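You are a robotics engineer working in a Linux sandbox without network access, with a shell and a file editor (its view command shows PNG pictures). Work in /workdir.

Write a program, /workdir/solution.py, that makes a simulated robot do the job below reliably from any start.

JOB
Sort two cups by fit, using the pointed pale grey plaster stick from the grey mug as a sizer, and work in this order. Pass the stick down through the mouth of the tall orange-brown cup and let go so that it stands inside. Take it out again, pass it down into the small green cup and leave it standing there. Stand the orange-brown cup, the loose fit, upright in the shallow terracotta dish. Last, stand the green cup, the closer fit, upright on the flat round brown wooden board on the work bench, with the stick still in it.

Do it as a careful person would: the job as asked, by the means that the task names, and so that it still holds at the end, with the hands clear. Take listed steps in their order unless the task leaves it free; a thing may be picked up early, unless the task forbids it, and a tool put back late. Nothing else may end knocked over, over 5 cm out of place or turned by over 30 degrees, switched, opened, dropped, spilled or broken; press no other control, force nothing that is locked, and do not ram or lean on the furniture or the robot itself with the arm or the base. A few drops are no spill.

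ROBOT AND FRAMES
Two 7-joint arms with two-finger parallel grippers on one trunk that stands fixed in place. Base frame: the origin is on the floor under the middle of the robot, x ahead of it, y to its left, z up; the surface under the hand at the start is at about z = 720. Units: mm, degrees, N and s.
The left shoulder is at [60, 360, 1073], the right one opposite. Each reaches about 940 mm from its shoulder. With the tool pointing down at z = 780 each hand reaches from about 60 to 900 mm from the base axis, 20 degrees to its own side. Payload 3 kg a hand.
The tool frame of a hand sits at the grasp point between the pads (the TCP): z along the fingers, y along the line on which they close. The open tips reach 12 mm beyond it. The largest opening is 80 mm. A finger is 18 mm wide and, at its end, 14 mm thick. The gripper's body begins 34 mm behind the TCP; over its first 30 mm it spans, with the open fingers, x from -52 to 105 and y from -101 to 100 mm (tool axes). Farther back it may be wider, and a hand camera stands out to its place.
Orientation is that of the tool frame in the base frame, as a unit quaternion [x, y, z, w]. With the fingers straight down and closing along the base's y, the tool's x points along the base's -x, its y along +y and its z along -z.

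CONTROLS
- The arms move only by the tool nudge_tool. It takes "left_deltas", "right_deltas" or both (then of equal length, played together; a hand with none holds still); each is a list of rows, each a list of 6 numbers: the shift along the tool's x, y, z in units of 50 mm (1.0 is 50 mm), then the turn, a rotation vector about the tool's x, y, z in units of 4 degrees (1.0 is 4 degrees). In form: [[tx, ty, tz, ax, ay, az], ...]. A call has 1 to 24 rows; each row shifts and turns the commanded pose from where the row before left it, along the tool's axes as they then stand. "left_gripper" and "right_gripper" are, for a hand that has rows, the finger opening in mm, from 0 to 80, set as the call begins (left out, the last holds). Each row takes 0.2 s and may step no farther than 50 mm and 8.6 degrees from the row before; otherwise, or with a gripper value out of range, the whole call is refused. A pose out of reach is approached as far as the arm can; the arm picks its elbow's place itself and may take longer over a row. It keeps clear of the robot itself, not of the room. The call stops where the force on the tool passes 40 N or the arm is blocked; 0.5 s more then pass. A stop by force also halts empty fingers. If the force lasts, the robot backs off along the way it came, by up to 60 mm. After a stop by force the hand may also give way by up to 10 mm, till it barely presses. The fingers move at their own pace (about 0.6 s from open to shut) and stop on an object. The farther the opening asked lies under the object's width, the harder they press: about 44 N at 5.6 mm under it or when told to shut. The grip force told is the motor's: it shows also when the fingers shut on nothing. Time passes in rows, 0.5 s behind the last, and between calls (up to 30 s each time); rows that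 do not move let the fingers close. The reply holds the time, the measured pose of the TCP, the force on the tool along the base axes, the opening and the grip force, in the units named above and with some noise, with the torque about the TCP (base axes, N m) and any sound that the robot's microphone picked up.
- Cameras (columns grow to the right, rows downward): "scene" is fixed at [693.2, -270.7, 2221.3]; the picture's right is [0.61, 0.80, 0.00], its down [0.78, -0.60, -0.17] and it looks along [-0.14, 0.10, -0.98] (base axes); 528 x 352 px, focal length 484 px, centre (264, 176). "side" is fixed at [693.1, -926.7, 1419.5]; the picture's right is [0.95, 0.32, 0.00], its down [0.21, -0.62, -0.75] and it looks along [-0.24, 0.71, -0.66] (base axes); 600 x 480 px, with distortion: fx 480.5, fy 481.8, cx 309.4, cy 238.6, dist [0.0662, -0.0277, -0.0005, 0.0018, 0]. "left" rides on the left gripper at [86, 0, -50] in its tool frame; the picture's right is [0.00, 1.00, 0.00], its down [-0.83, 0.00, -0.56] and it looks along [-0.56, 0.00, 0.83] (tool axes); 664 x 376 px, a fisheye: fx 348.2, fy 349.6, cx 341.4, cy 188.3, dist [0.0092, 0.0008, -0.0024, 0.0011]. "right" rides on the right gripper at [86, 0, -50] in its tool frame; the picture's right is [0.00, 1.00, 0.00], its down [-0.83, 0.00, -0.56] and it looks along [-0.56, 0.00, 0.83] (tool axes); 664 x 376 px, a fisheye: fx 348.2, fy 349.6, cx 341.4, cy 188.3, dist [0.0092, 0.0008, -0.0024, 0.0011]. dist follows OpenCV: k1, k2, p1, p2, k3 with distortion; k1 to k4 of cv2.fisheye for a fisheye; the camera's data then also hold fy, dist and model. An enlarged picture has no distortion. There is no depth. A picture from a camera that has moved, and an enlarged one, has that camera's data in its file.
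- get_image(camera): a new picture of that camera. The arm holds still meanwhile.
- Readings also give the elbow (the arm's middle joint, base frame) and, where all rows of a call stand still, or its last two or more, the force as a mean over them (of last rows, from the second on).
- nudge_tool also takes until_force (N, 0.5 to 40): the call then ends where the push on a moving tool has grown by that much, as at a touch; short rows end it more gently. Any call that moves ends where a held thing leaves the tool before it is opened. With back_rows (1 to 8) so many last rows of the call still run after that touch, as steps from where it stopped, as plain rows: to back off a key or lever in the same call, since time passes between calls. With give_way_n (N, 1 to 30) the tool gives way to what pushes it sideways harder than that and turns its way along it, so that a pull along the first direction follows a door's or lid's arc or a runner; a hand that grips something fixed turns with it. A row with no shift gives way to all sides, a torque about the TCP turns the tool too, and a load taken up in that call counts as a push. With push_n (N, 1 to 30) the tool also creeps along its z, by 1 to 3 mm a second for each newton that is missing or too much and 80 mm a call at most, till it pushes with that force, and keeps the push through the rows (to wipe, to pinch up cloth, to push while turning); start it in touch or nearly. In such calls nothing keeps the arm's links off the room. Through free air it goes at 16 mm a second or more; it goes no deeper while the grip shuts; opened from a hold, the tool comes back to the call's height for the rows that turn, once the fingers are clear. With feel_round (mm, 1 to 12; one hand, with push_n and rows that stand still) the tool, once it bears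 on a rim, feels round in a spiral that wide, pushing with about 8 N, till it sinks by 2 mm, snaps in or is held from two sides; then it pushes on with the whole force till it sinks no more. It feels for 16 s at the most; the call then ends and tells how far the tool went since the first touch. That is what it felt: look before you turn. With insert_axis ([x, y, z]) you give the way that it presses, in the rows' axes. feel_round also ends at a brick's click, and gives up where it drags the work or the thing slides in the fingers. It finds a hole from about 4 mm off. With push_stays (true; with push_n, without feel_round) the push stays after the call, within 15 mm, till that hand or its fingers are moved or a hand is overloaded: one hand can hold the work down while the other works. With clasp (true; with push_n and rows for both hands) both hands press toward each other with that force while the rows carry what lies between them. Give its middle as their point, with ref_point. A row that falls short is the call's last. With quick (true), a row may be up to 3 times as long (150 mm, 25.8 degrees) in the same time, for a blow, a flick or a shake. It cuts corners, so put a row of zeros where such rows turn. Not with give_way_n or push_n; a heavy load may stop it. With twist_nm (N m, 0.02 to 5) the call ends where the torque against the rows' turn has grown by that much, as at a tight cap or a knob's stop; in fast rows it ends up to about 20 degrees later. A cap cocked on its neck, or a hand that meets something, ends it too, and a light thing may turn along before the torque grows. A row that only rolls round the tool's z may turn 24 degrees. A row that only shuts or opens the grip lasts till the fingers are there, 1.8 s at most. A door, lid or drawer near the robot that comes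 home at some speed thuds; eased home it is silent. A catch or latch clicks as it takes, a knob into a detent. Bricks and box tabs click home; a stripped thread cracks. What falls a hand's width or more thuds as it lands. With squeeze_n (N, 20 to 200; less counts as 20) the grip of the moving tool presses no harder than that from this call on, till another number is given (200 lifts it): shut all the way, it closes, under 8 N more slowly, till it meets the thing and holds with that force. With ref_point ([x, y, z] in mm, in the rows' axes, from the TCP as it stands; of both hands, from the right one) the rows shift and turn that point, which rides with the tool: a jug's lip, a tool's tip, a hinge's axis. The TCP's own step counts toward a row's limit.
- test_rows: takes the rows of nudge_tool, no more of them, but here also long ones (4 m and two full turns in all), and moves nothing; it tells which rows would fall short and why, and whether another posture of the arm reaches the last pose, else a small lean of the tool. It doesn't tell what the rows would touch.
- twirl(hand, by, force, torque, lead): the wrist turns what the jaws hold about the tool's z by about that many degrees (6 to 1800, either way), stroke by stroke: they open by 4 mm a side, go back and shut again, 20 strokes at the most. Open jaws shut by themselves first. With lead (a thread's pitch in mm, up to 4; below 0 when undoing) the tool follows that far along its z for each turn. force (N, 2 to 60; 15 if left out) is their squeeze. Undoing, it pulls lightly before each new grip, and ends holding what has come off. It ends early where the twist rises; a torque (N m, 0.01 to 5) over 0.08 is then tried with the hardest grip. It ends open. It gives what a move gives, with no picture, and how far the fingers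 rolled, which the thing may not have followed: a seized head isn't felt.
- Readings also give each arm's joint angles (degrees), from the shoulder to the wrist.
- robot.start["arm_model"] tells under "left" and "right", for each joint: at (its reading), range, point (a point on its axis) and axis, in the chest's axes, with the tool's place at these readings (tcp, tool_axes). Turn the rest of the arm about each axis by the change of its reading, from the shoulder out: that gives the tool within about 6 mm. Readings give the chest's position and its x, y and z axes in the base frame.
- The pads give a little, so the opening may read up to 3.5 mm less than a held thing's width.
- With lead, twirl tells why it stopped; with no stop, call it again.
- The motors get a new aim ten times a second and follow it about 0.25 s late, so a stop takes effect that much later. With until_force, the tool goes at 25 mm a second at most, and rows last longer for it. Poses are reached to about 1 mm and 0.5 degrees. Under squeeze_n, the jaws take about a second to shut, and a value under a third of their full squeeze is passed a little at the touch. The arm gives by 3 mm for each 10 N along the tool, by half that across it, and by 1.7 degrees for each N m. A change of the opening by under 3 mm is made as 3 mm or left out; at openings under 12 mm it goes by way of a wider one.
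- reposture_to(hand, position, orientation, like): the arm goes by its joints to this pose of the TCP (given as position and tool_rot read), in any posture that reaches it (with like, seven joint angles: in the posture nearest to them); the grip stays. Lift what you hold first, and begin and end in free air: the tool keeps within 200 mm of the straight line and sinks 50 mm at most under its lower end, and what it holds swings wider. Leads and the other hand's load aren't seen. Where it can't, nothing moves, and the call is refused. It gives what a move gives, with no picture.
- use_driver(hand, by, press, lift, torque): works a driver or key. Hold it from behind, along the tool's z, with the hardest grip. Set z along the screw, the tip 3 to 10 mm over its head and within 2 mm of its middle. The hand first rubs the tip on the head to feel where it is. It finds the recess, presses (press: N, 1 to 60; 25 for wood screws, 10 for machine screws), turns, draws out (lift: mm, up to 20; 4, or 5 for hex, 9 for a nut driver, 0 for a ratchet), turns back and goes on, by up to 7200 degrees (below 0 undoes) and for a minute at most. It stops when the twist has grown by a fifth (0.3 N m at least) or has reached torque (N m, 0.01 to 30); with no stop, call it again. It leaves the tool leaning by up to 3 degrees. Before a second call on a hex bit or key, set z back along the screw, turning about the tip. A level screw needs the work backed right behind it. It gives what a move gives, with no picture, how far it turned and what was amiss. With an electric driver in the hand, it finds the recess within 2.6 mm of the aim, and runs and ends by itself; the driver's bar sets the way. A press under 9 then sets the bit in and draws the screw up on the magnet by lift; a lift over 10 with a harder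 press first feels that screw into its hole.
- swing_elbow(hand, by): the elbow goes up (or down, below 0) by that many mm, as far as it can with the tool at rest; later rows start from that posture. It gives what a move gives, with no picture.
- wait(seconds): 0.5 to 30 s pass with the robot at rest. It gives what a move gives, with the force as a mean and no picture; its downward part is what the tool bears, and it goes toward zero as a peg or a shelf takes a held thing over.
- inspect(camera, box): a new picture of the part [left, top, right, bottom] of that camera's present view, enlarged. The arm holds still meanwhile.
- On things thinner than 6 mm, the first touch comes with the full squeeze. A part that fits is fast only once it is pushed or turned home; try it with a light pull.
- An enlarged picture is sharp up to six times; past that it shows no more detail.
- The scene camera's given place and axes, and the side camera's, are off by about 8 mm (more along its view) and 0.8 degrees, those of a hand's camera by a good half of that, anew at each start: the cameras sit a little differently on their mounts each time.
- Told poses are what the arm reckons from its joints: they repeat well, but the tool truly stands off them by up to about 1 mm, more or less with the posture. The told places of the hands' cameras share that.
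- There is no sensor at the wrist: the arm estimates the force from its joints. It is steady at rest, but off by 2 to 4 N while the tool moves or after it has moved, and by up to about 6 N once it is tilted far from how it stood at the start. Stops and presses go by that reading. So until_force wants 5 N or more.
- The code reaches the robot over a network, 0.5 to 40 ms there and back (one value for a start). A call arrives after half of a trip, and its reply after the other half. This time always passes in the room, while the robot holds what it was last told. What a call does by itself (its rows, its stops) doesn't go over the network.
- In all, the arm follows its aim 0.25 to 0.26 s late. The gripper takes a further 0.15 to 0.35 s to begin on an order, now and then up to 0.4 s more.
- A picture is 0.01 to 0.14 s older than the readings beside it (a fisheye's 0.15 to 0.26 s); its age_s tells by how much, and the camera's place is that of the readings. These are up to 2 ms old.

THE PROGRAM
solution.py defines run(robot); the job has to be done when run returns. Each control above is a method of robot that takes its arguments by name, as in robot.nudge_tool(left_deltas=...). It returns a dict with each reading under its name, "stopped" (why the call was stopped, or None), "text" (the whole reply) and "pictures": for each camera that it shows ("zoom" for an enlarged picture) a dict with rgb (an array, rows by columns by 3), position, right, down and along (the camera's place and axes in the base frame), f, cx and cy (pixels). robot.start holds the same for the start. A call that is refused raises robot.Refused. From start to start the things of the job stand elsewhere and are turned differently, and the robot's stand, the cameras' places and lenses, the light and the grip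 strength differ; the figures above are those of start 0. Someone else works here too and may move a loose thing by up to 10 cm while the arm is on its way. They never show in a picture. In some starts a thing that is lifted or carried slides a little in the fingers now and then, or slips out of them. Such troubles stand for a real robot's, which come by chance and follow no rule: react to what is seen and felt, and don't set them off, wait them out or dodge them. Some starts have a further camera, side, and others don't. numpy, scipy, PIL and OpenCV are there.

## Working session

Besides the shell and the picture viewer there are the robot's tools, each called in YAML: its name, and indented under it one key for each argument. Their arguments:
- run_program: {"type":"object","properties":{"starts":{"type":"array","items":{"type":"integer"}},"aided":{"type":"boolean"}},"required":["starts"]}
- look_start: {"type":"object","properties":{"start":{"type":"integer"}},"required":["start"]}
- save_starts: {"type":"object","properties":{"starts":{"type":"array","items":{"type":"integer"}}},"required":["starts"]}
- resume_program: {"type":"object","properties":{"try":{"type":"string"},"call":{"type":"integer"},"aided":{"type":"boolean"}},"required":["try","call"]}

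Start 0 reads:
time_s: 0.0
left_position: [574.5, 144.0, 1042.1]
left_tool_rot: [-0.001, 1.0, 0.0, 0.0]
left_contact_force: [0.0, 0.0, 0.0]
left_torque: [0.0, 0.0, 0.0]
left_gripper_width: 80.0
left_grip_force: 0.1
left_joint angles: [18.0, 3.4, 4.8, 118.8, -0.3, 57.8, 23.1]
left_elbow: [153.9, 322.1, 1384.0]
right_position: [438.7, -370.1, 1030.9]
right_tool_rot: [0.0, 1.0, 0.0, 0.0]
right_contact_force: [0.0, 0.0, 0.0]
right_torque: [0.0, 0.0, 0.0]
right_gripper_width: 80.0
right_grip_force: 0.1
right_joint angles: [-1.5, -27.1, 0.0, 152.3, 0.0, 54.8, -1.5]
right_elbow: [-10.0, -358.1, 1392.0]
chest position: [0.1, -0.1, 1073.1]
chest axes: [[1.0, 0.0, 0.0], [0.0, 1.0, 0.0], [0.0, 0.0, 1.0]]
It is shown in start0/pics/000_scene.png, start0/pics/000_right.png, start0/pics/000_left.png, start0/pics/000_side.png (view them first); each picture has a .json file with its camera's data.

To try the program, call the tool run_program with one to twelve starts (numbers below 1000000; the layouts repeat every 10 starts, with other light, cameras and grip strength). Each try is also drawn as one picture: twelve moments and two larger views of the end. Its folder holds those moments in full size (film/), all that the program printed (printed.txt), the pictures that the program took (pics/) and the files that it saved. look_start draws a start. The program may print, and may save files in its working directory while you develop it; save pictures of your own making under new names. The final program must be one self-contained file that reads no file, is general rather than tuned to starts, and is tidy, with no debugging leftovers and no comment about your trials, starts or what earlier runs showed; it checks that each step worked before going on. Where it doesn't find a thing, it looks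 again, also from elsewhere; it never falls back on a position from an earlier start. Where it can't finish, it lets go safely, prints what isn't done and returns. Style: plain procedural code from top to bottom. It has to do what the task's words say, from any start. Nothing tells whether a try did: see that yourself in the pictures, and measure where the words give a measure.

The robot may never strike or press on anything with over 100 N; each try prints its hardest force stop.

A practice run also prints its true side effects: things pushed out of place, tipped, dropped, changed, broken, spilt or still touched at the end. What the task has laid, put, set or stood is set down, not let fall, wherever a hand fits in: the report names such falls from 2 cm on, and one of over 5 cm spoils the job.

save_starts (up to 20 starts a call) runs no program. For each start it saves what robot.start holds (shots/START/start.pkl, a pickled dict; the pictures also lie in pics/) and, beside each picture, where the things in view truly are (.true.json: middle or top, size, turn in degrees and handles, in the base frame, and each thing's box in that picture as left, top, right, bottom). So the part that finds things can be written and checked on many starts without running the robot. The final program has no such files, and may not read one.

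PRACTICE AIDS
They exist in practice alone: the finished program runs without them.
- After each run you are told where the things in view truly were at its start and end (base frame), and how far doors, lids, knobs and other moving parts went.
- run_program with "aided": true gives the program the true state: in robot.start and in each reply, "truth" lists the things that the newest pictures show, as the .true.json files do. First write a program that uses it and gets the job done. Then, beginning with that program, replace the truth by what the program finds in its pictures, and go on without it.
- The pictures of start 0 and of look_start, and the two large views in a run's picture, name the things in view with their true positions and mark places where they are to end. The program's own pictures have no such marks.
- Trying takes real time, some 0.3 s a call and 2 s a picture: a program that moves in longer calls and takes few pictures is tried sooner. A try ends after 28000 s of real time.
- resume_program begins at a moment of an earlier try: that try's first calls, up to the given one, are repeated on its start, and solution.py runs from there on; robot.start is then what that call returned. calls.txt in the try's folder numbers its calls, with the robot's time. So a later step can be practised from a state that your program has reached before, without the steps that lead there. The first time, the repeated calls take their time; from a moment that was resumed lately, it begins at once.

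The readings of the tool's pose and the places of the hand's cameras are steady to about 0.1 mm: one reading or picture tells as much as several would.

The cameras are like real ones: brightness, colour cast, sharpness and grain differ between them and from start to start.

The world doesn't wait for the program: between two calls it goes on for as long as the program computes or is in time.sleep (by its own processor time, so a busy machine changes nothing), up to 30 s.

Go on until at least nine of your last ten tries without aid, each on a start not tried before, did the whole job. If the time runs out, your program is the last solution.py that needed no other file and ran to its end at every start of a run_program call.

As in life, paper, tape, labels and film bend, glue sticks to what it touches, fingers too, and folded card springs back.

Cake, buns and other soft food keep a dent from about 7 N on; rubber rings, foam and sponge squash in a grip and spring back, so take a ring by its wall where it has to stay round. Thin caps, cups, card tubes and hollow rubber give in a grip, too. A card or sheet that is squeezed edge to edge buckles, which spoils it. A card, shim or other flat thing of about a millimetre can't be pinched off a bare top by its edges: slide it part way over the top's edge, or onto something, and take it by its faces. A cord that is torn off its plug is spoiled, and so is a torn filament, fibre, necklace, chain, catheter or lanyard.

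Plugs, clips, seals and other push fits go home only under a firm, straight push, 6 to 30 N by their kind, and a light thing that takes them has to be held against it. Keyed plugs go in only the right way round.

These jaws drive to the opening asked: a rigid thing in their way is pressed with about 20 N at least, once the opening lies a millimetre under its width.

```bash
cd /workdir; ls -laR . | head -50; for f in start0/pics/*.json; do echo $f; cat $f; echo; done; nproc; free -g; python3 -c "import numpy, scipy, cv2, PIL; print(numpy.__version__, scipy.__version__, cv2.__version__, PIL.__version__)"; python3 --version; pip list 2>/dev/null
```

```text
.:
total 16
drwxr-xr-x  4 agent agent 4096 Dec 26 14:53 .
drwxr-xr-x 22 root  root  4096 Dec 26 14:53 ..
drwxr-xr-x  2 agent agent 4096 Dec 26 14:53 pics
drwxr-xr-x  3 agent agent 4096 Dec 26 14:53 start0

./pics:
total 8
drwxr-xr-x 2 agent agent 4096 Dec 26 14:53 .
drwxr-xr-x 4 agent agent 4096 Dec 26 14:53 ..

./start0:
total 12
drwxr-xr-x 3 agent agent 4096 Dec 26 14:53 .
drwxr-xr-x 4 agent agent 4096 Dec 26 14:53 ..
drwxr-xr-x 2 agent agent 4096 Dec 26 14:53 pics

./start0/pics:
total 1440
drwxr-xr-x 2 agent agent   4096 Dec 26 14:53 .
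drwxr-xr-x 3 agent agent   4096 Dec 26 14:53 ..
-rw-r--r-- 1 agent agent    270 Jan  1  1970 000_left.json
-rw-r--r-- 1 agent agent 341977 Jan  1  1970 000_left.png
-rw-r--r-- 1 agent agent    271 Jan  1  1970 000_right.json
-rw-r--r-- 1 agent agent 361798 Jan  1  1970 000_right.png
-rw-r--r-- 1 agent agent    194 Jan  1  1970 000_scene.json
-rw-r--r-- 1 agent agent 304320 Jan  1  1970 000_scene.png
-rw-r--r-- 1 agent agent    275 Jan  1  1970 000_side.json
-rw-r--r-- 1 agent agent 433787 Jan  1  1970 000_side.png
start0/pics/000_left.json
{"position": [488.6, 143.5, 1092.5], "right": [-0.0013, 1.0, -0.0003], "down": [0.8276, 0.0012, 0.5613], "along": [0.5613, 0.0004, -0.8276], "f": 348.2, "cx": 341.4, "cy": 188.3, "fy": 349.6, "dist": [0.0092, 0.0008, -0.0024, 0.0011], "model": "fisheye", "age_s": 0.197}
start0/pics/000_right.json
{"position": [353.0, -370.0, 1080.9], "right": [0.0018, 1.0, 0.0002], "down": [0.8277, -0.0015, 0.5611], "along": [0.5611, -0.0008, -0.8277], "f": 348.2, "cx": 341.4, "cy": 188.3, "fy": 349.6, "dist": [0.0092, 0.0008, -0.0024, 0.0011], "model": "fisheye", "age_s": 0.233}
start0/pics/000_scene.json
{"position": [693.2, -270.7, 2221.3], "right": [0.6052, 0.796, 0.0], "down": [0.784, -0.5961, -0.1729], "along": [-0.1377, 0.1047, -0.9849], "f": 483.6, "cx": 264.0, "cy": 176.0, "age_s": 0.032}
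start0/pics/000_side.json
{"position": [693.1, -926.7, 1419.5], "right": [0.9473, 0.3203, 0.0], "down": [0.2106, -0.6228, -0.7535], "along": [-0.2413, 0.7138, -0.6575], "f": 480.5, "cx": 309.4, "cy": 238.6, "fy": 481.8, "dist": [0.0662, -0.0277, -0.0005, 0.0018, 0], "model": "radial", "age_s": 0.034}
2
               total        used        free      shared  buff/cache   available
Mem:               3           0           3           0           0           3
Swap:              0           0           0
2.3.5 1.16.1 4.12.0 12.3.0
Python 3.13.15
```

View /workdir/start0/pics/000_scene.png

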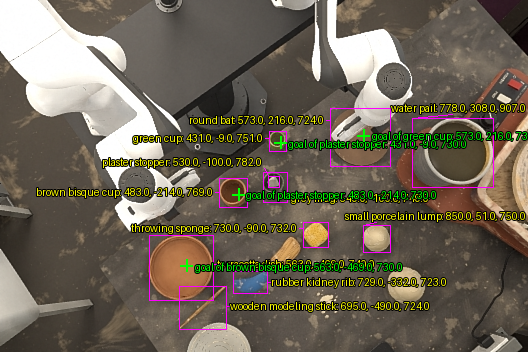

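View /workdir/start0/pics/000_right.png

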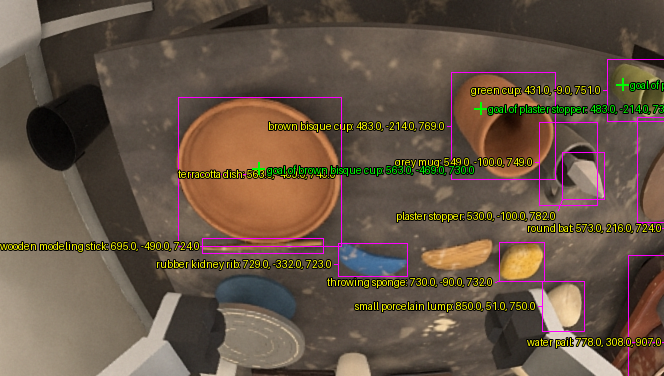

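View /workdir/start0/pics/000_left.png

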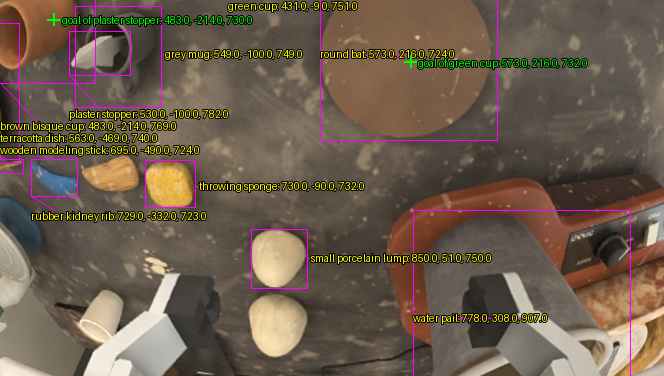

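View /workdir/start0/pics/000_side.png

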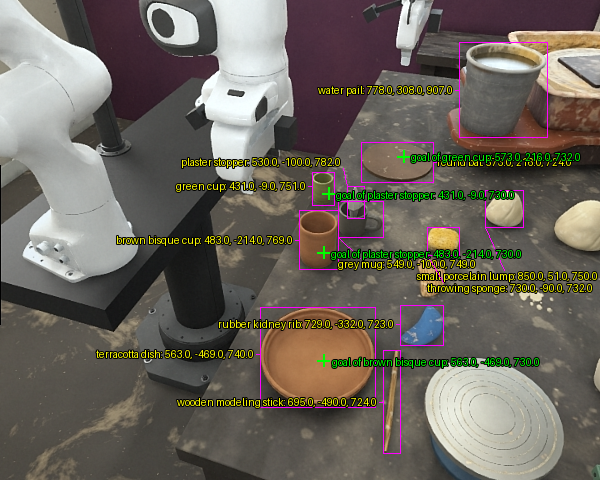

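save_starts:
  starts: [0,1,2,3,4,5,6,7,8,9,10,11,12,13,14,15,16,17,18,19]

```text
shots/0: start.pkl, pics/000_scene.true.json, pics/000_right.true.json, pics/000_left.true.json, pics/000_side.true.json
shots/1: start.pkl, pics/000_scene.true.json, pics/000_right.true.json, pics/000_left.true.json, pics/000_side.true.json
shots/2: start.pkl, pics/000_scene.true.json, pics/000_right.true.json, pics/000_left.true.json, pics/000_side.true.json
shots/3: start.pkl, pics/000_scene.true.json, pics/000_right.true.json, pics/000_left.true.json, pics/000_side.true.json
shots/4: start.pkl, pics/000_scene.true.json, pics/000_right.true.json, pics/000_left.true.json, pics/000_side.true.json
shots/5: start.pkl, pics/000_scene.true.json, pics/000_right.true.json, pics/000_left.true.json, pics/000_side.true.json
shots/6: start.pkl, pics/000_scene.true.json, pics/000_right.true.json, pics/000_left.true.json, pics/000_side.true.json
shots/7: start.pkl, pics/000_scene.true.json, pics/000_right.true.json, pics/000_left.true.json, pics/000_side.true.json
shots/8: start.pkl, pics/000_scene.true.json, pics/000_right.true.json, pics/000_left.true.json, pics/000_side.true.json
shots/9: start.pkl, pics/000_scene.true.json, pics/000_right.true.json, pics/000_left.true.json, pics/000_side.true.json
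shots/10: start.pkl, pics/000_scene.true.json, pics/000_right.true.json, pics/000_left.true.json, pics/000_side.true.json
shots/11: start.pkl, pics/000_scene.true.json, pics/000_right.true.json, pics/000_left.true.json, pics/000_side.true.json
shots/12: start.pkl, pics/000_scene.true.json, pics/000_right.true.json, pics/000_left.true.json, pics/000_side.true.json
shots/13: start.pkl, pics/000_scene.true.json, pics/000_right.true.json, pics/000_left.true.json, pics/000_side.true.json
shots/14: start.pkl, pics/000_scene.true.json, pics/000_right.true.json, pics/000_left.true.json, pics/000_side.true.json
shots/15: start.pkl, pics/000_scene.true.json, pics/000_right.true.json, pics/000_left.true.json, pics/000_side.true.json
shots/16: start.pkl, pics/000_scene.true.json, pics/000_right.true.json, pics/000_left.true.json, pics/000_side.true.json
shots/17: start.pkl, pics/000_scene.true.json, pics/000_right.true.json, pics/000_left.true.json, pics/000_side.true.json
shots/18: start.pkl, pics/000_scene.true.json, pics/000_right.true.json, pics/000_left.true.json, pics/000_side.true.json
shots/19: start.pkl, pics/000_scene.true.json, pics/000_right.true.json, pics/000_left.true.json, pics/000_side.true.json
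```

```bash
cd /workdir; ls shots/*/pics | head -60; cat shots/0/pics/000_scene.true.json; echo; python3 -c "
import pickle
s=pickle.load(open('shots/0/start.pkl','rb'))
for k,v in s.items():
    if k=='pictures':
        for c,p in v.items(): print(c,{a:(b if a!='rgb' else b.shape) for a,b in p.items()})
    else: print(k,repr(v))
"
```

```text
shots/0/pics:
000_left.json
000_left.png
000_left.true.json
000_right.json
000_right.png
000_right.true.json
000_scene.json
000_scene.png
000_scene.true.json
000_side.json
000_side.png
000_side.true.json

shots/1/pics:
000_left.json
000_left.png
000_left.true.json
000_right.json
000_right.png
000_right.true.json
000_scene.json
000_scene.png
000_scene.true.json
000_side.json
000_side.png
000_side.true.json

shots/10/pics:
000_left.json
000_left.png
000_left.true.json
000_right.json
000_right.png
000_right.true.json
000_scene.json
000_scene.png
000_scene.true.json
000_side.json
000_side.png
000_side.true.json

shots/11/pics:
000_left.json
000_left.png
000_left.true.json
000_right.json
000_right.png
000_right.true.json
000_scene.json
000_scene.png
000_scene.true.json
000_side.json
000_side.png
000_side.true.json

shots/12/pics:
000_left.json
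000_left.png
000_left.true.json
{"time_s": 0.0, "things": [{"name": "plaster stopper", "centre": [530.0, -100.0, 782.0], "size": [34.0, 34.0, 112.0], "yaw": -90.0, "tilt": 0, "foot_top_z": [726.0, 838.0], "box": [268, 176, 279, 187]}, {"name": "brown bisque cup", "centre": [483.0, -214.0, 769.0], "size": [78.0, 78.0, 98.0], "yaw": -173.0, "tilt": 0, "foot_top_z": [720.0, 818.0], "box": [219, 178, 247, 207]}, {"name": "green cup", "centre": [431.0, -9.0, 751.0], "size": [50.0, 50.0, 62.0], "yaw": -175.0, "tilt": 0, "foot_top_z": [720.0, 782.0], "box": [269, 131, 286, 151]}, {"name": "terracotta dish", "centre": [563.0, -469.0, 740.0], "size": [188.0, 188.0, 40.0], "yaw": 7.0, "tilt": 0, "foot_top_z": [720.0, 760.0], "box": [149, 235, 213, 300]}, {"name": "round bat", "centre": [573.0, 216.0, 724.0], "size": [190.0, 190.0, 9.0], "yaw": 97.0, "tilt": 0, "foot_top_z": [720.0, 729.0], "box": [330, 108, 390, 166]}, {"name": "water pail", "centre": [778.0, 308.0, 907.0], "size": [167.0, 167.0, 174.0], "yaw": -90.0, "tilt": 0, "foot_top_z": [820.0, 994.0], "box": [412, 118, 493, 187]}, {"name": "grey mug", "centre": [549.0, -100.0, 749.0], "size": [101.0, 62.0, 58.0], "yaw": 0.0, "tilt": 0, "foot_top_z": [720.0, 778.0], "handles": [[592.0, -100.0, 753.0]], "box": [263, 172, 287, 202]}, {"name": "small porcelain lump", "centre": [850.0, 51.0, 750.0], "corners": [[883.0, 75.0, 736.0], [827.0, 84.0, 737.0], [817.0, 27.0, 737.0], [873.0, 19.0, 736.0]], "top_z": 793.0, "box": [363, 225, 390, 252]}, {"name": "throwing sponge", "centre": [730.0, -90.0, 732.0], "corners": [[756.0, -116.0, 728.0], [756.0, -64.0, 729.0], [704.0, -63.0, 728.0], [704.0, -116.0, 728.0]], "top_z": 750.0, "box": [303, 222, 328, 247]}, {"name": "wooden modeling stick", "centre": [695.0, -490.0, 724.0], "size":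 [180.0, 7.0, 7.0], "yaw": -85.0, "tilt": 0, "foot_top_z": [720.0, 727.0], "box": [179, 286, 226, 329]}, {"name": "rubber kidney rib", "centre": [729.0, -332.0, 723.0], "size": [105.0, 51.0, 6.0], "yaw": -110.0, "tilt": 0, "foot_top_z": [720.0, 726.0], "box": [233, 271, 267, 293]}]}
stopped None
text 'time_s: 0.0\nleft_position: [574.5, 144.0, 1042.1]\nleft_tool_rot: [-0.001, 1.0, 0.0, 0.0]\nleft_contact_force: [0.0, 0.0, 0.0]\nleft_torque: [0.0, 0.0, 0.0]\nleft_gripper_width: 80.0\nleft_grip_force: 0.1\nleft_joint angles: [18.0, 3.4, 4.8, 118.8, -0.3, 57.8, 23.1]\nleft_elbow: [153.9, 322.1, 1384.0]\nright_position: [438.7, -370.1, 1030.9]\nright_tool_rot: [0.0, 1.0, 0.0, 0.0]\nright_contact_force: [0.0, 0.0, 0.0]\nright_torque: [0.0, 0.0, 0.0]\nright_gripper_width: 80.0\nright_grip_force: 0.1\nright_joint angles: [-1.5, -27.1, 0.0, 152.3, 0.0, 54.8, -1.5]\nright_elbow: [-10.0, -358.1, 1392.0]\nchest position: [0.1, -0.1, 1073.1]\nchest axes: [[1.0, 0.0, 0.0], [0.0, 1.0, 0.0], [0.0, 0.0, 1.0]]'
time_s 0.0
left_position [574.5, 144.0, 1042.1]
left_tool_rot [-0.001, 1.0, 0.0, 0.0]
left_contact_force [0.0, 0.0, 0.0]
left_torque [0.0, 0.0, 0.0]
left_gripper_width 80.0
left_grip_force 0.1
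left_joint angles [18.0, 3.4, 4.8, 118.8, -0.3, 57.8, 23.1]
left_elbow [153.9, 322.1, 1384.0]
right_position [438.7, -370.1, 1030.9]
right_tool_rot [0.0, 1.0, 0.0, 0.0]
right_contact_force [0.0, 0.0, 0.0]
right_torque [0.0, 0.0, 0.0]
right_gripper_width 80.0
right_grip_force 0.1
right_joint angles [-1.5, -27.1, 0.0, 152.3, 0.0, 54.8, -1.5]
right_elbow [-10.0, -358.1, 1392.0]
chest position [0.1, -0.1, 1073.1]
chest axes [[1.0, 0.0, 0.0], [0.0, 1.0, 0.0], [0.0, 0.0, 1.0]]
scene {'position': array([ 693.2, -270.7, 2221.3]), 'right': array([0.6052, 0.796 , 0.    ]), 'down': array([ 0.784 , -0.5961, -0.1729]), 'along': array([-0.1377,  0.1047, -0.9849]), 'f': 483.6, 'cx': 264.0, 'cy': 176.0, 'age_s': 0.032, 'rgb': (352, 528, 3)}
right {'position': array([ 353. , -370. , 1080.9]), 'right': array([1.8e-03, 1.0e+00, 2.0e-04]), 'down': array([ 0.8277, -0.0015,  0.5611]), 'along': array([ 5.611e-01, -8.000e-04, -8.277e-01]), 'f': 348.2, 'cx': 341.4, 'cy': 188.3, 'fy': 349.6, 'dist': array([ 0.0092,  0.0008, -0.0024,  0.0011]), 'model': 'fisheye', 'age_s': 0.233, 'rgb': (376, 664, 3)}
left {'position': array([ 488.6,  143.5, 1092.5]), 'right': array([-1.3e-03,  1.0e+00, -3.0e-04]), 'down': array([0.8276, 0.0012, 0.5613]), 'along': array([ 5.613e-01,  4.000e-04, -8.276e-01]), 'f': 348.2, 'cx': 341.4, 'cy': 188.3, 'fy': 349.6, 'dist': array([ 0.0092,  0.0008, -0.0024,  0.0011]), 'model': 'fisheye', 'age_s': 0.197, 'rgb': (376, 664, 3)}
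side {'position': array([ 693.1, -926.7, 1419.5]), 'right': array([0.9473, 0.3203, 0.    ]), 'down': array([ 0.2106, -0.6228, -0.7535]), 'along': array([-0.2413,  0.7138, -0.6575]), 'f': 480.5, 'cx': 309.4, 'cy': 238.6, 'fy': 481.8, 'dist': array([ 0.0662, -0.0277, -0.0005,  0.0018,  0.    ]), 'model': 'radial', 'age_s': 0.034, 'rgb': (480, 600, 3)}
arm_model {'left': {'at': [18.03, 3.39, 4.81, 118.78, -0.31, 57.83, 23.13], 'range': [[-164.0, 164.0], [-99.0, 99.0], [-164.0, 164.0], [6.0, 174.0], [-164.0, 164.0], [-33.0, 179.0], [-209.0, 119.0]], 'point': [[60.0, 360.0, 0.0], [60.0, 360.0, 0.0], [77.7, 354.2, 315.4], [153.6, 322.2, 310.6], [493.5, 178.4, 176.1], [493.5, 178.4, 176.1], [574.5, 143.9, 69.1]], 'axis': [[0.0, 0.0, -1.0], [0.3096, 0.9509, 0.0], [-0.0562, 0.0183, -0.9983], [0.3881, 0.9216, -0.005], [-0.7793, 0.3311, 0.5321], [0.3908, 0.9205, -0.0004], [-0.0002, 0.0005, 1.0]], 'slides': [False, False, False, False, False, False, False], 'tcp': [574.5, 143.9, -30.9], 'tool_axes': [[-1.0, -0.0022, -0.0002], [-0.0022, 1.0, -0.0005], [0.0002, -0.0005, -1.0]]}, 'right': {'at': [-1.49, -27.08, -0.03, 152.29, 0.01, 54.8, -1.48], 'range': [[-164.0, 164.0], [-99.0, 99.0], [-164.0, 164.0], [6.0, 174.0], [-164.0, 164.0], [-33.0, 179.0], [-209.0, 119.0]], 'point': [[60.0, -360.0, 0.0], [60.0, -360.0, 0.0], [-83.8, -356.3, 281.4], [-10.4, -358.2, 318.9], [350.8, -367.7, 164.9], [350.8, -367.7, 164.9], [438.7, -370.0, 57.9]], 'axis': [[0.0, 0.0, 1.0], [0.026, 0.9997, 0.0], [-0.4551, 0.0118, 0.8904], [0.0264, 0.9997, 0.0002], [0.8167, -0.0215, -0.5766], [0.0265, 0.9997, 0.0004], [-0.0002, 0.0004, -1.0]], 'slides': [False, False, False, False, False, False, False], 'tcp': [438.7, -370.0, -42.1], 'tool_axes': [[-1.0, 0.0008, 0.0002], [0.0008, 1.0, 0.0004], [-0.0002, 0.0004, -1.0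]]}}
```

```bash
cd /workdir; cat > show_truth.py <<'E'
import json,glob,pickle,sys
for n in map(int,sys.argv[1:]):
    s=pickle.load(open(f'shots/{n}/start.pkl','rb'))
    th={}
    for f in glob.glob(f'shots/{n}/pics/*.true.json'):
        for t in json.load(open(f))['things']: th[t['name']]=t
    print('==',n,list(s['pictures']),s['left_position'],s['right_position'],s['chest position'], s['pictures']['scene']['position'], s['pictures']['scene']['f'], s['pictures']['left']['f'])
    for k in sorted(th):
        t=th[k]
        if n>=10 and not any(w in k for w in ('cup','stopper','mug','dish','bat')): continue
        print('  ',k,t['centre'],t.get('size'),t.get('yaw'),t.get('tilt'),t.get('foot_top_z'),t.get('handles',''))
E
python3 show_truth.py 0 1 2 3 4 5 6 7 8 9 10 11 12
```

```text
== 0 ['scene', 'right', 'left', 'side'] [574.5, 144.0, 1042.1] [438.7, -370.1, 1030.9] [0.1, -0.1, 1073.1] [ 693.2 -270.7 2221.3] 483.6 348.2
   brown bisque cup [483.0, -214.0, 769.0] [78.0, 78.0, 98.0] -173.0 0 [720.0, 818.0] 
   green cup [431.0, -9.0, 751.0] [50.0, 50.0, 62.0] -175.0 0 [720.0, 782.0] 
   grey mug [549.0, -100.0, 749.0] [101.0, 62.0, 58.0] 0.0 0 [720.0, 778.0] [[592.0, -100.0, 753.0]]
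   plaster stopper [530.0, -100.0, 782.0] [34.0, 34.0, 112.0] -90.0 0 [726.0, 838.0] 
   round bat [573.0, 216.0, 724.0] [190.0, 190.0, 9.0] 97.0 0 [720.0, 729.0] 
   rubber kidney rib [729.0, -332.0, 723.0] [105.0, 51.0, 6.0] -110.0 0 [720.0, 726.0] 
   small porcelain lump [850.0, 51.0, 750.0] None None None None 
   terracotta dish [563.0, -469.0, 740.0] [188.0, 188.0, 40.0] 7.0 0 [720.0, 760.0] 
   throwing sponge [730.0, -90.0, 732.0] None None None None 
   water pail [778.0, 308.0, 907.0] [167.0, 167.0, 174.0] -90.0 0 [820.0, 994.0] 
   wooden modeling stick [695.0, -490.0, 724.0] [180.0, 7.0, 7.0] -85.0 0 [720.0, 727.0] 
== 1 ['scene', 'right', 'left', 'side'] [503.5, 117.6, 1118.9] [485.1, -311.4, 1085.2] [0.0, 0.1, 1073.1] [ 893.6 -108.2 1834.3] 443.0 348.2
   brown bisque cup [513.0, -188.0, 769.0] [78.0, 78.0, 98.0] -178.0 0 [720.0, 818.0] 
   green cup [596.0, 62.0, 751.0] [50.0, 50.0, 62.0] -171.0 0 [720.0, 782.0] 
   grey mug [599.0, -50.0, 749.0] [101.0, 62.0, 58.0] 0.0 0 [720.0, 778.0] [[642.0, -50.0, 753.0]]
   plaster stopper [580.0, -50.0, 782.0] [34.0, 34.0, 112.0] -90.0 0 [726.0, 838.0] 
   round bat [657.0, 201.0, 724.0] [190.0, 190.0, 9.0] -89.0 0 [720.0, 729.0] 
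   terracotta dish [557.0, -526.0, 740.0] [188.0, 188.0, 40.0] -126.0 0 [720.0, 760.0] 
== 2 ['scene', 'right', 'left', 'side'] [631.2, 103.0, 1102.1] [564.5, -368.3, 1102.0] [0.1, -0.1, 1073.1] [ 831.8   78.7 1897.2] 458.1 348.2
   brown bisque cup [572.0, -296.0, 769.0] [78.0, 78.0, 98.0] -82.0 0 [720.0, 818.0] 
   green cup [642.0, -17.0, 751.0] [50.0, 50.0, 62.0] 141.0 0 [720.0, 782.0] 
   grey mug [649.0, -100.0, 749.0] [101.0, 62.0, 58.0] 0.0 0 [720.0, 778.0] [[692.0, -100.0, 753.0]]
   plaster stopper [630.0, -100.0, 782.0] [34.0, 34.0, 112.0] -90.0 0 [726.0, 838.0] 
   round bat [607.0, 241.0, 724.0] [190.0, 190.0, 9.0] -33.0 0 [720.0, 729.0] 
   terracotta dish [632.0, -578.0, 740.0] [188.0, 188.0, 40.0] 8.0 0 [720.0, 760.0] 
   water pail [878.0, 308.0, 907.0] [167.0, 167.0, 174.0] -90.0 0 [820.0, 994.0] 
== 3 ['scene', 'right', 'left', 'side'] [585.0, 134.2, 1117.2] [533.3, -259.1, 1102.1] [-0.0, -0.1, 1072.7] [ 598.8   15.8 2274.3] 457.6 348.2
   brown bisque cup [592.0, -197.0, 769.0] [78.0, 78.0, 98.0] -83.0 0 [720.0, 818.0] 
   green cup [480.0, 46.0, 751.0] [50.0, 50.0, 62.0] 80.0 0 [720.0, 782.0] 
   grey mug [599.0, -50.0, 749.0] [101.0, 62.0, 58.0] 0.0 0 [720.0, 778.0] [[642.0, -50.0, 753.0]]
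   plaster stopper [580.0, -50.0, 782.0] [34.0, 34.0, 112.0] -90.0 0 [726.0, 838.0] 
   round bat [635.0, 306.0, 724.0] [190.0, 190.0, 9.0] 83.0 0 [720.0, 729.0] 
   terracotta dish [562.0, -465.0, 740.0] [188.0, 188.0, 40.0] 155.0 0 [720.0, 760.0] 
   water pail [829.0, 358.0, 907.0] [167.0, 167.0, 174.0] -90.0 0 [820.0, 994.0] 
== 4 ['scene', 'right', 'left', 'side'] [645.4, 203.2, 1034.7] [439.1, -332.0, 1044.7] [0.1, 0.1, 1072.8] [ 873.7  193.7 1912. ] 424.2 348.2
   brown bisque cup [576.0, -262.0, 769.0] [78.0, 78.0, 98.0] 127.0 0 [720.0, 818.0] 
   green cup [666.0, 32.0, 751.0] [50.0, 50.0, 62.0] -10.0 0 [720.0, 782.0] 
   grey mug [649.0, -50.0, 749.0] [101.0, 62.0, 58.0] 0.0 0 [720.0, 778.0] [[692.0, -50.0, 753.0]]
   plaster stopper [630.0, -50.0, 782.0] [34.0, 34.0, 112.0] -90.0 0 [726.0, 838.0] 
   round bat [648.0, 338.0, 724.0] [190.0, 190.0, 9.0] 48.0 0 [720.0, 729.0] 
   small porcelain lump [950.0, 101.0, 750.0] None None None None 
   terracotta dish [635.0, -521.0, 740.0] [188.0, 188.0, 40.0] -33.0 0 [720.0, 760.0] 
   throwing sponge [830.0, -40.0, 732.0] None None None None 
   water pail [878.0, 358.0, 907.0] [167.0, 167.0, 174.0] -90.0 0 [820.0, 994.0] 
== 5 ['scene', 'right', 'left', 'side'] [676.9, 125.9, 1030.0] [477.1, -312.0, 1080.8] [-0.0, -0.1, 1072.9] [ 638.6 -398.  1822.1] 333.8 348.2
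   brown bisque cup [561.0, -291.0, 769.0] [78.0, 78.0, 98.0] 41.0 0 [720.0, 818.0] 
   green cup [500.0, -26.0, 751.0] [50.0, 50.0, 62.0] -94.0 0 [720.0, 782.0] 
   grey mug [599.0, -50.0, 749.0] [101.0, 62.0, 58.0] 0.0 0 [720.0, 778.0] [[642.0, -50.0, 753.0]]
   plaster stopper [580.0, -50.0, 782.0] [34.0, 34.0, 112.0] -90.0 0 [726.0, 838.0] 
   round bat [679.0, 167.0, 724.0] [190.0, 190.0, 9.0] 120.0 0 [720.0, 729.0] 
   small porcelain lump [900.0, 101.0, 750.0] None None None None 
   terracotta dish [579.0, -472.0, 740.0] [188.0, 188.0, 40.0] 97.0 0 [720.0, 760.0] 
   throwing sponge [780.0, -40.0, 732.0] None None None None 
   water pail [829.0, 358.0, 907.0] [167.0, 167.0, 174.0] -90.0 0 [820.0, 994.0] 
   wooden rib [773.0, -149.0, 723.0] [110.0, 53.0, 7.0] -78.0 0 [720.0, 727.0] 
== 6 ['scene', 'right', 'left', 'side'] [594.0, 213.0, 1044.3] [434.2, -315.2, 1103.3] [-0.0, 0.0, 1072.9] [ 831.7  292.1 2204.9] 483.6 348.2
   brown bisque cup [624.0, -203.0, 769.0] [78.0, 78.0, 98.0] -77.0 0 [720.0, 818.0] 
   green cup [699.0, -4.0, 751.0] [50.0, 50.0, 62.0] 140.0 0 [720.0, 782.0] 
   grey mug [599.0, -50.0, 749.0] [101.0, 62.0, 58.0] 0.0 0 [720.0, 778.0] [[642.0, -50.0, 753.0]]
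   plaster stopper [580.0, -50.0, 782.0] [34.0, 34.0, 112.0] -90.0 0 [726.0, 838.0] 
   round bat [612.0, 304.0, 724.0] [190.0, 190.0, 9.0] -30.0 0 [720.0, 729.0] 
   small porcelain lump [900.0, 101.0, 750.0] None None None None 
   terracotta dish [601.0, -487.0, 740.0] [188.0, 188.0, 40.0] -3.0 0 [720.0, 760.0] 
   throwing sponge [780.0, -40.0, 732.0] None None None None 
   water pail [829.0, 358.0, 907.0] [167.0, 167.0, 174.0] -90.0 0 [820.0, 994.0] 
== 7 ['scene', 'right', 'left', 'side'] [596.0, 262.2, 1123.1] [575.8, -348.4, 1063.2] [-0.1, 0.2, 1073.2] [ 766.8  -57.3 1905.2] 481.3 348.2
   banding wheel head [880.0, -420.0, 796.0] None None None None 
   brown bisque cup [505.0, -209.0, 769.0] [78.0, 78.0, 98.0] -31.0 0 [720.0, 818.0] 
   green cup [612.0, 132.0, 751.0] [50.0, 50.0, 62.0] -48.0 0 [720.0, 782.0] 
   plaster stopper [580.0, 0.0, 782.0] [34.0, 34.0, 112.0] -90.0 0 [726.0, 838.0] 
   round bat [624.0, 337.0, 724.0] [190.0, 190.0, 9.0] 74.0 0 [720.0, 729.0] 
   rubber kidney rib [779.0, -232.0, 723.0] [105.0, 51.0, 6.0] -110.0 0 [720.0, 726.0] 
   terracotta dish [554.0, -420.0, 740.0] [188.0, 188.0, 40.0] -42.0 0 [720.0, 760.0] 
   water pail [829.0, 408.0, 907.0] [167.0, 167.0, 174.0] -90.0 0 [820.0, 994.0] 
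   wooden modeling stick [745.0, -390.0, 724.0] [180.0, 7.0, 7.0] -85.0 0 [720.0, 727.0] 
== 8 ['scene', 'right', 'left', 'side'] [544.3, 175.8, 1116.9] [474.0, -212.3, 1132.8] [-0.1, -0.1, 1073.0] [ 671.5  365.8 1904.2] 326.3 348.2
   brown bisque cup [640.0, -188.0, 769.0] [78.0, 78.0, 98.0] 57.0 0 [720.0, 818.0] 
   green cup [688.0, 85.0, 751.0] [50.0, 50.0, 62.0] 108.0 0 [720.0, 782.0] 
   grey mug [599.0, -50.0, 749.0] [101.0, 62.0, 58.0] 0.0 0 [720.0, 778.0] [[642.0, -50.0, 753.0]]
   plaster stopper [580.0, -50.0, 782.0] [34.0, 34.0, 112.0] -90.0 0 [726.0, 838.0] 
   round bat [576.0, 473.0, 724.0] [190.0, 190.0, 9.0] -1.0 0 [720.0, 729.0] 
   terracotta dish [572.0, -425.0, 740.0] [188.0, 188.0, 40.0] 8.0 0 [720.0, 760.0] 
   water pail [828.0, 358.0, 907.0] [167.0, 167.0, 174.0] -90.0 0 [820.0, 994.0] 
== 9 ['scene', 'right', 'left', 'side'] [513.6, 170.1, 1113.8] [563.0, -264.1, 1038.0] [-0.1, -0.0, 1073.2] [ 822.9  299.  1829.6] 374.7 348.2
   brown bisque cup [568.0, -162.0, 769.0] [78.0, 78.0, 98.0] 133.0 0 [720.0, 818.0] 
   green cup [558.0, 42.0, 751.0] [50.0, 50.0, 62.0] 61.0 0 [720.0, 782.0] 
   grey mug [649.0, -50.0, 749.0] [101.0, 62.0, 58.0] 0.0 0 [720.0, 778.0] [[692.0, -50.0, 753.0]]
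   plaster stopper [630.0, -50.0, 782.0] [34.0, 34.0, 112.0] -90.0 0 [726.0, 838.0] 
   round bat [708.0, 380.0, 724.0] [190.0, 190.0, 9.0] -75.0 0 [720.0, 729.0] 
   rubber kidney rib [829.0, -282.0, 723.0] [105.0, 51.0, 6.0] -110.0 0 [720.0, 726.0] 
   terracotta dish [604.0, -347.0, 740.0] [188.0, 188.0, 40.0] -167.0 0 [720.0, 760.0] 
   wooden modeling stick [795.0, -440.0, 724.0] [180.0, 7.0, 7.0] -85.0 0 [720.0, 727.0] 
   wooden rib [823.0, -149.0, 723.0] [110.0, 53.0, 7.0] -78.0 0 [720.0, 727.0] 
== 10 ['scene', 'right', 'left', 'side'] [637.1, 173.7, 1115.9] [503.6, -350.4, 1117.3] [-0.0, 0.1, 1072.9] [ 643.  -221.4 1878. ] 348.3 348.2
   brown bisque cup [483.0, -214.0, 769.0] [78.0, 78.0, 98.0] -173.0 0 [720.0, 818.0] 
   green cup [431.0, -9.0, 751.0] [50.0, 50.0, 62.0] -175.0 0 [720.0, 782.0] 
   grey mug [549.0, -100.0, 749.0] [101.0, 62.0, 58.0] 0.0 0 [720.0, 778.0] [[592.0, -100.0, 753.0]]
   plaster stopper [530.0, -100.0, 782.0] [34.0, 34.0, 112.0] -90.0 0 [726.0, 838.0] 
   round bat [573.0, 216.0, 724.0] [190.0, 190.0, 9.0] 97.0 0 [720.0, 729.0] 
   terracotta dish [563.0, -469.0, 740.0] [188.0, 188.0, 40.0] 7.0 0 [720.0, 760.0] 
== 11 ['scene', 'right', 'left', 'side'] [550.9, 155.5, 1114.4] [549.4, -362.1, 1126.1] [-0.1, -0.1, 1073.0] [ 705.7   87.5 1857.8] 350.3 348.2
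   brown bisque cup [513.0, -188.0, 769.0] [78.0, 78.0, 98.0] -178.0 0 [720.0, 818.0] 
   green cup [596.0, 62.0, 751.0] [50.0, 50.0, 62.0] -171.0 0 [720.0, 782.0] 
   grey mug [599.0, -50.0, 749.0] [101.0, 62.0, 58.0] 0.0 0 [720.0, 778.0] [[642.0, -50.0, 753.0]]
   plaster stopper [580.0, -50.0, 782.0] [34.0, 34.0, 112.0] -90.0 0 [726.0, 838.0] 
   round bat [657.0, 201.0, 724.0] [190.0, 190.0, 9.0] -89.0 0 [720.0, 729.0] 
   terracotta dish [557.0, -526.0, 740.0] [188.0, 188.0, 40.0] -126.0 0 [720.0, 760.0] 
== 12 ['scene', 'right', 'left', 'side'] [660.4, 120.0, 1063.2] [444.3, -316.4, 1081.3] [-0.1, -0.1, 1072.9] [ 583.2 -233.3 1965.3] 483.6 348.2
   brown bisque cup [572.0, -296.0, 769.0] [78.0, 78.0, 98.0] -82.0 0 [720.0, 818.0] 
   green cup [642.0, -17.0, 751.0] [50.0, 50.0, 62.0] 141.0 0 [720.0, 782.0] 
   grey mug [649.0, -100.0, 749.0] [101.0, 62.0, 58.0] 0.0 0 [720.0, 778.0] [[692.0, -100.0, 753.0]]
   plaster stopper [630.0, -100.0, 782.0] [34.0, 34.0, 112.0] -90.0 0 [726.0, 838.0] 
   round bat [607.0, 241.0, 724.0] [190.0, 190.0, 9.0] -33.0 0 [720.0, 729.0] 
   terracotta dish [632.0, -578.0, 740.0] [188.0, 188.0, 40.0] 8.0 0 [720.0, 760.0] 
```

```bash
cd /workdir; mkdir -p view; cat > mont.py <<'E'
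import pickle,sys,numpy as np,cv2
cam=sys.argv[1]; out=sys.argv[2]; cols=int(sys.argv[3]); ims=[]
for n in map(int,sys.argv[4:]):
    s=pickle.load(open(f'shots/{n}/start.pkl','rb'))
    if cam not in s['pictures']: continue
    im=s['pictures'][cam]['rgb'][:,:,::-1].copy()
    cv2.putText(im,str(n),(5,20),0,0.7,(0,255,255),2); ims.append(im)
H=max(i.shape[0] for i in ims);W=max(i.shape[1] for i in ims)
rows=(len(ims)+cols-1)//cols
M=np.zeros((rows*H,cols*W,3),np.uint8)
for k,i in enumerate(ims): M[k//cols*H:k//cols*H+i.shape[0],k%cols*W:k%cols*W+i.shape[1]]=i
cv2.imwrite(out,M)
E
python3 mont.py scene view/scene.png 3 0 1 2 3 4 5 6 7 8 9 10 11; python3 mont.py right view/right.png 3 0 1 2 3 4 5 6 7 8 9 10 11;  python3 mont.py left view/left.png 3 0 1 2 3 4 5 6 7 8 9 10 11
```

```text
(no output)
```

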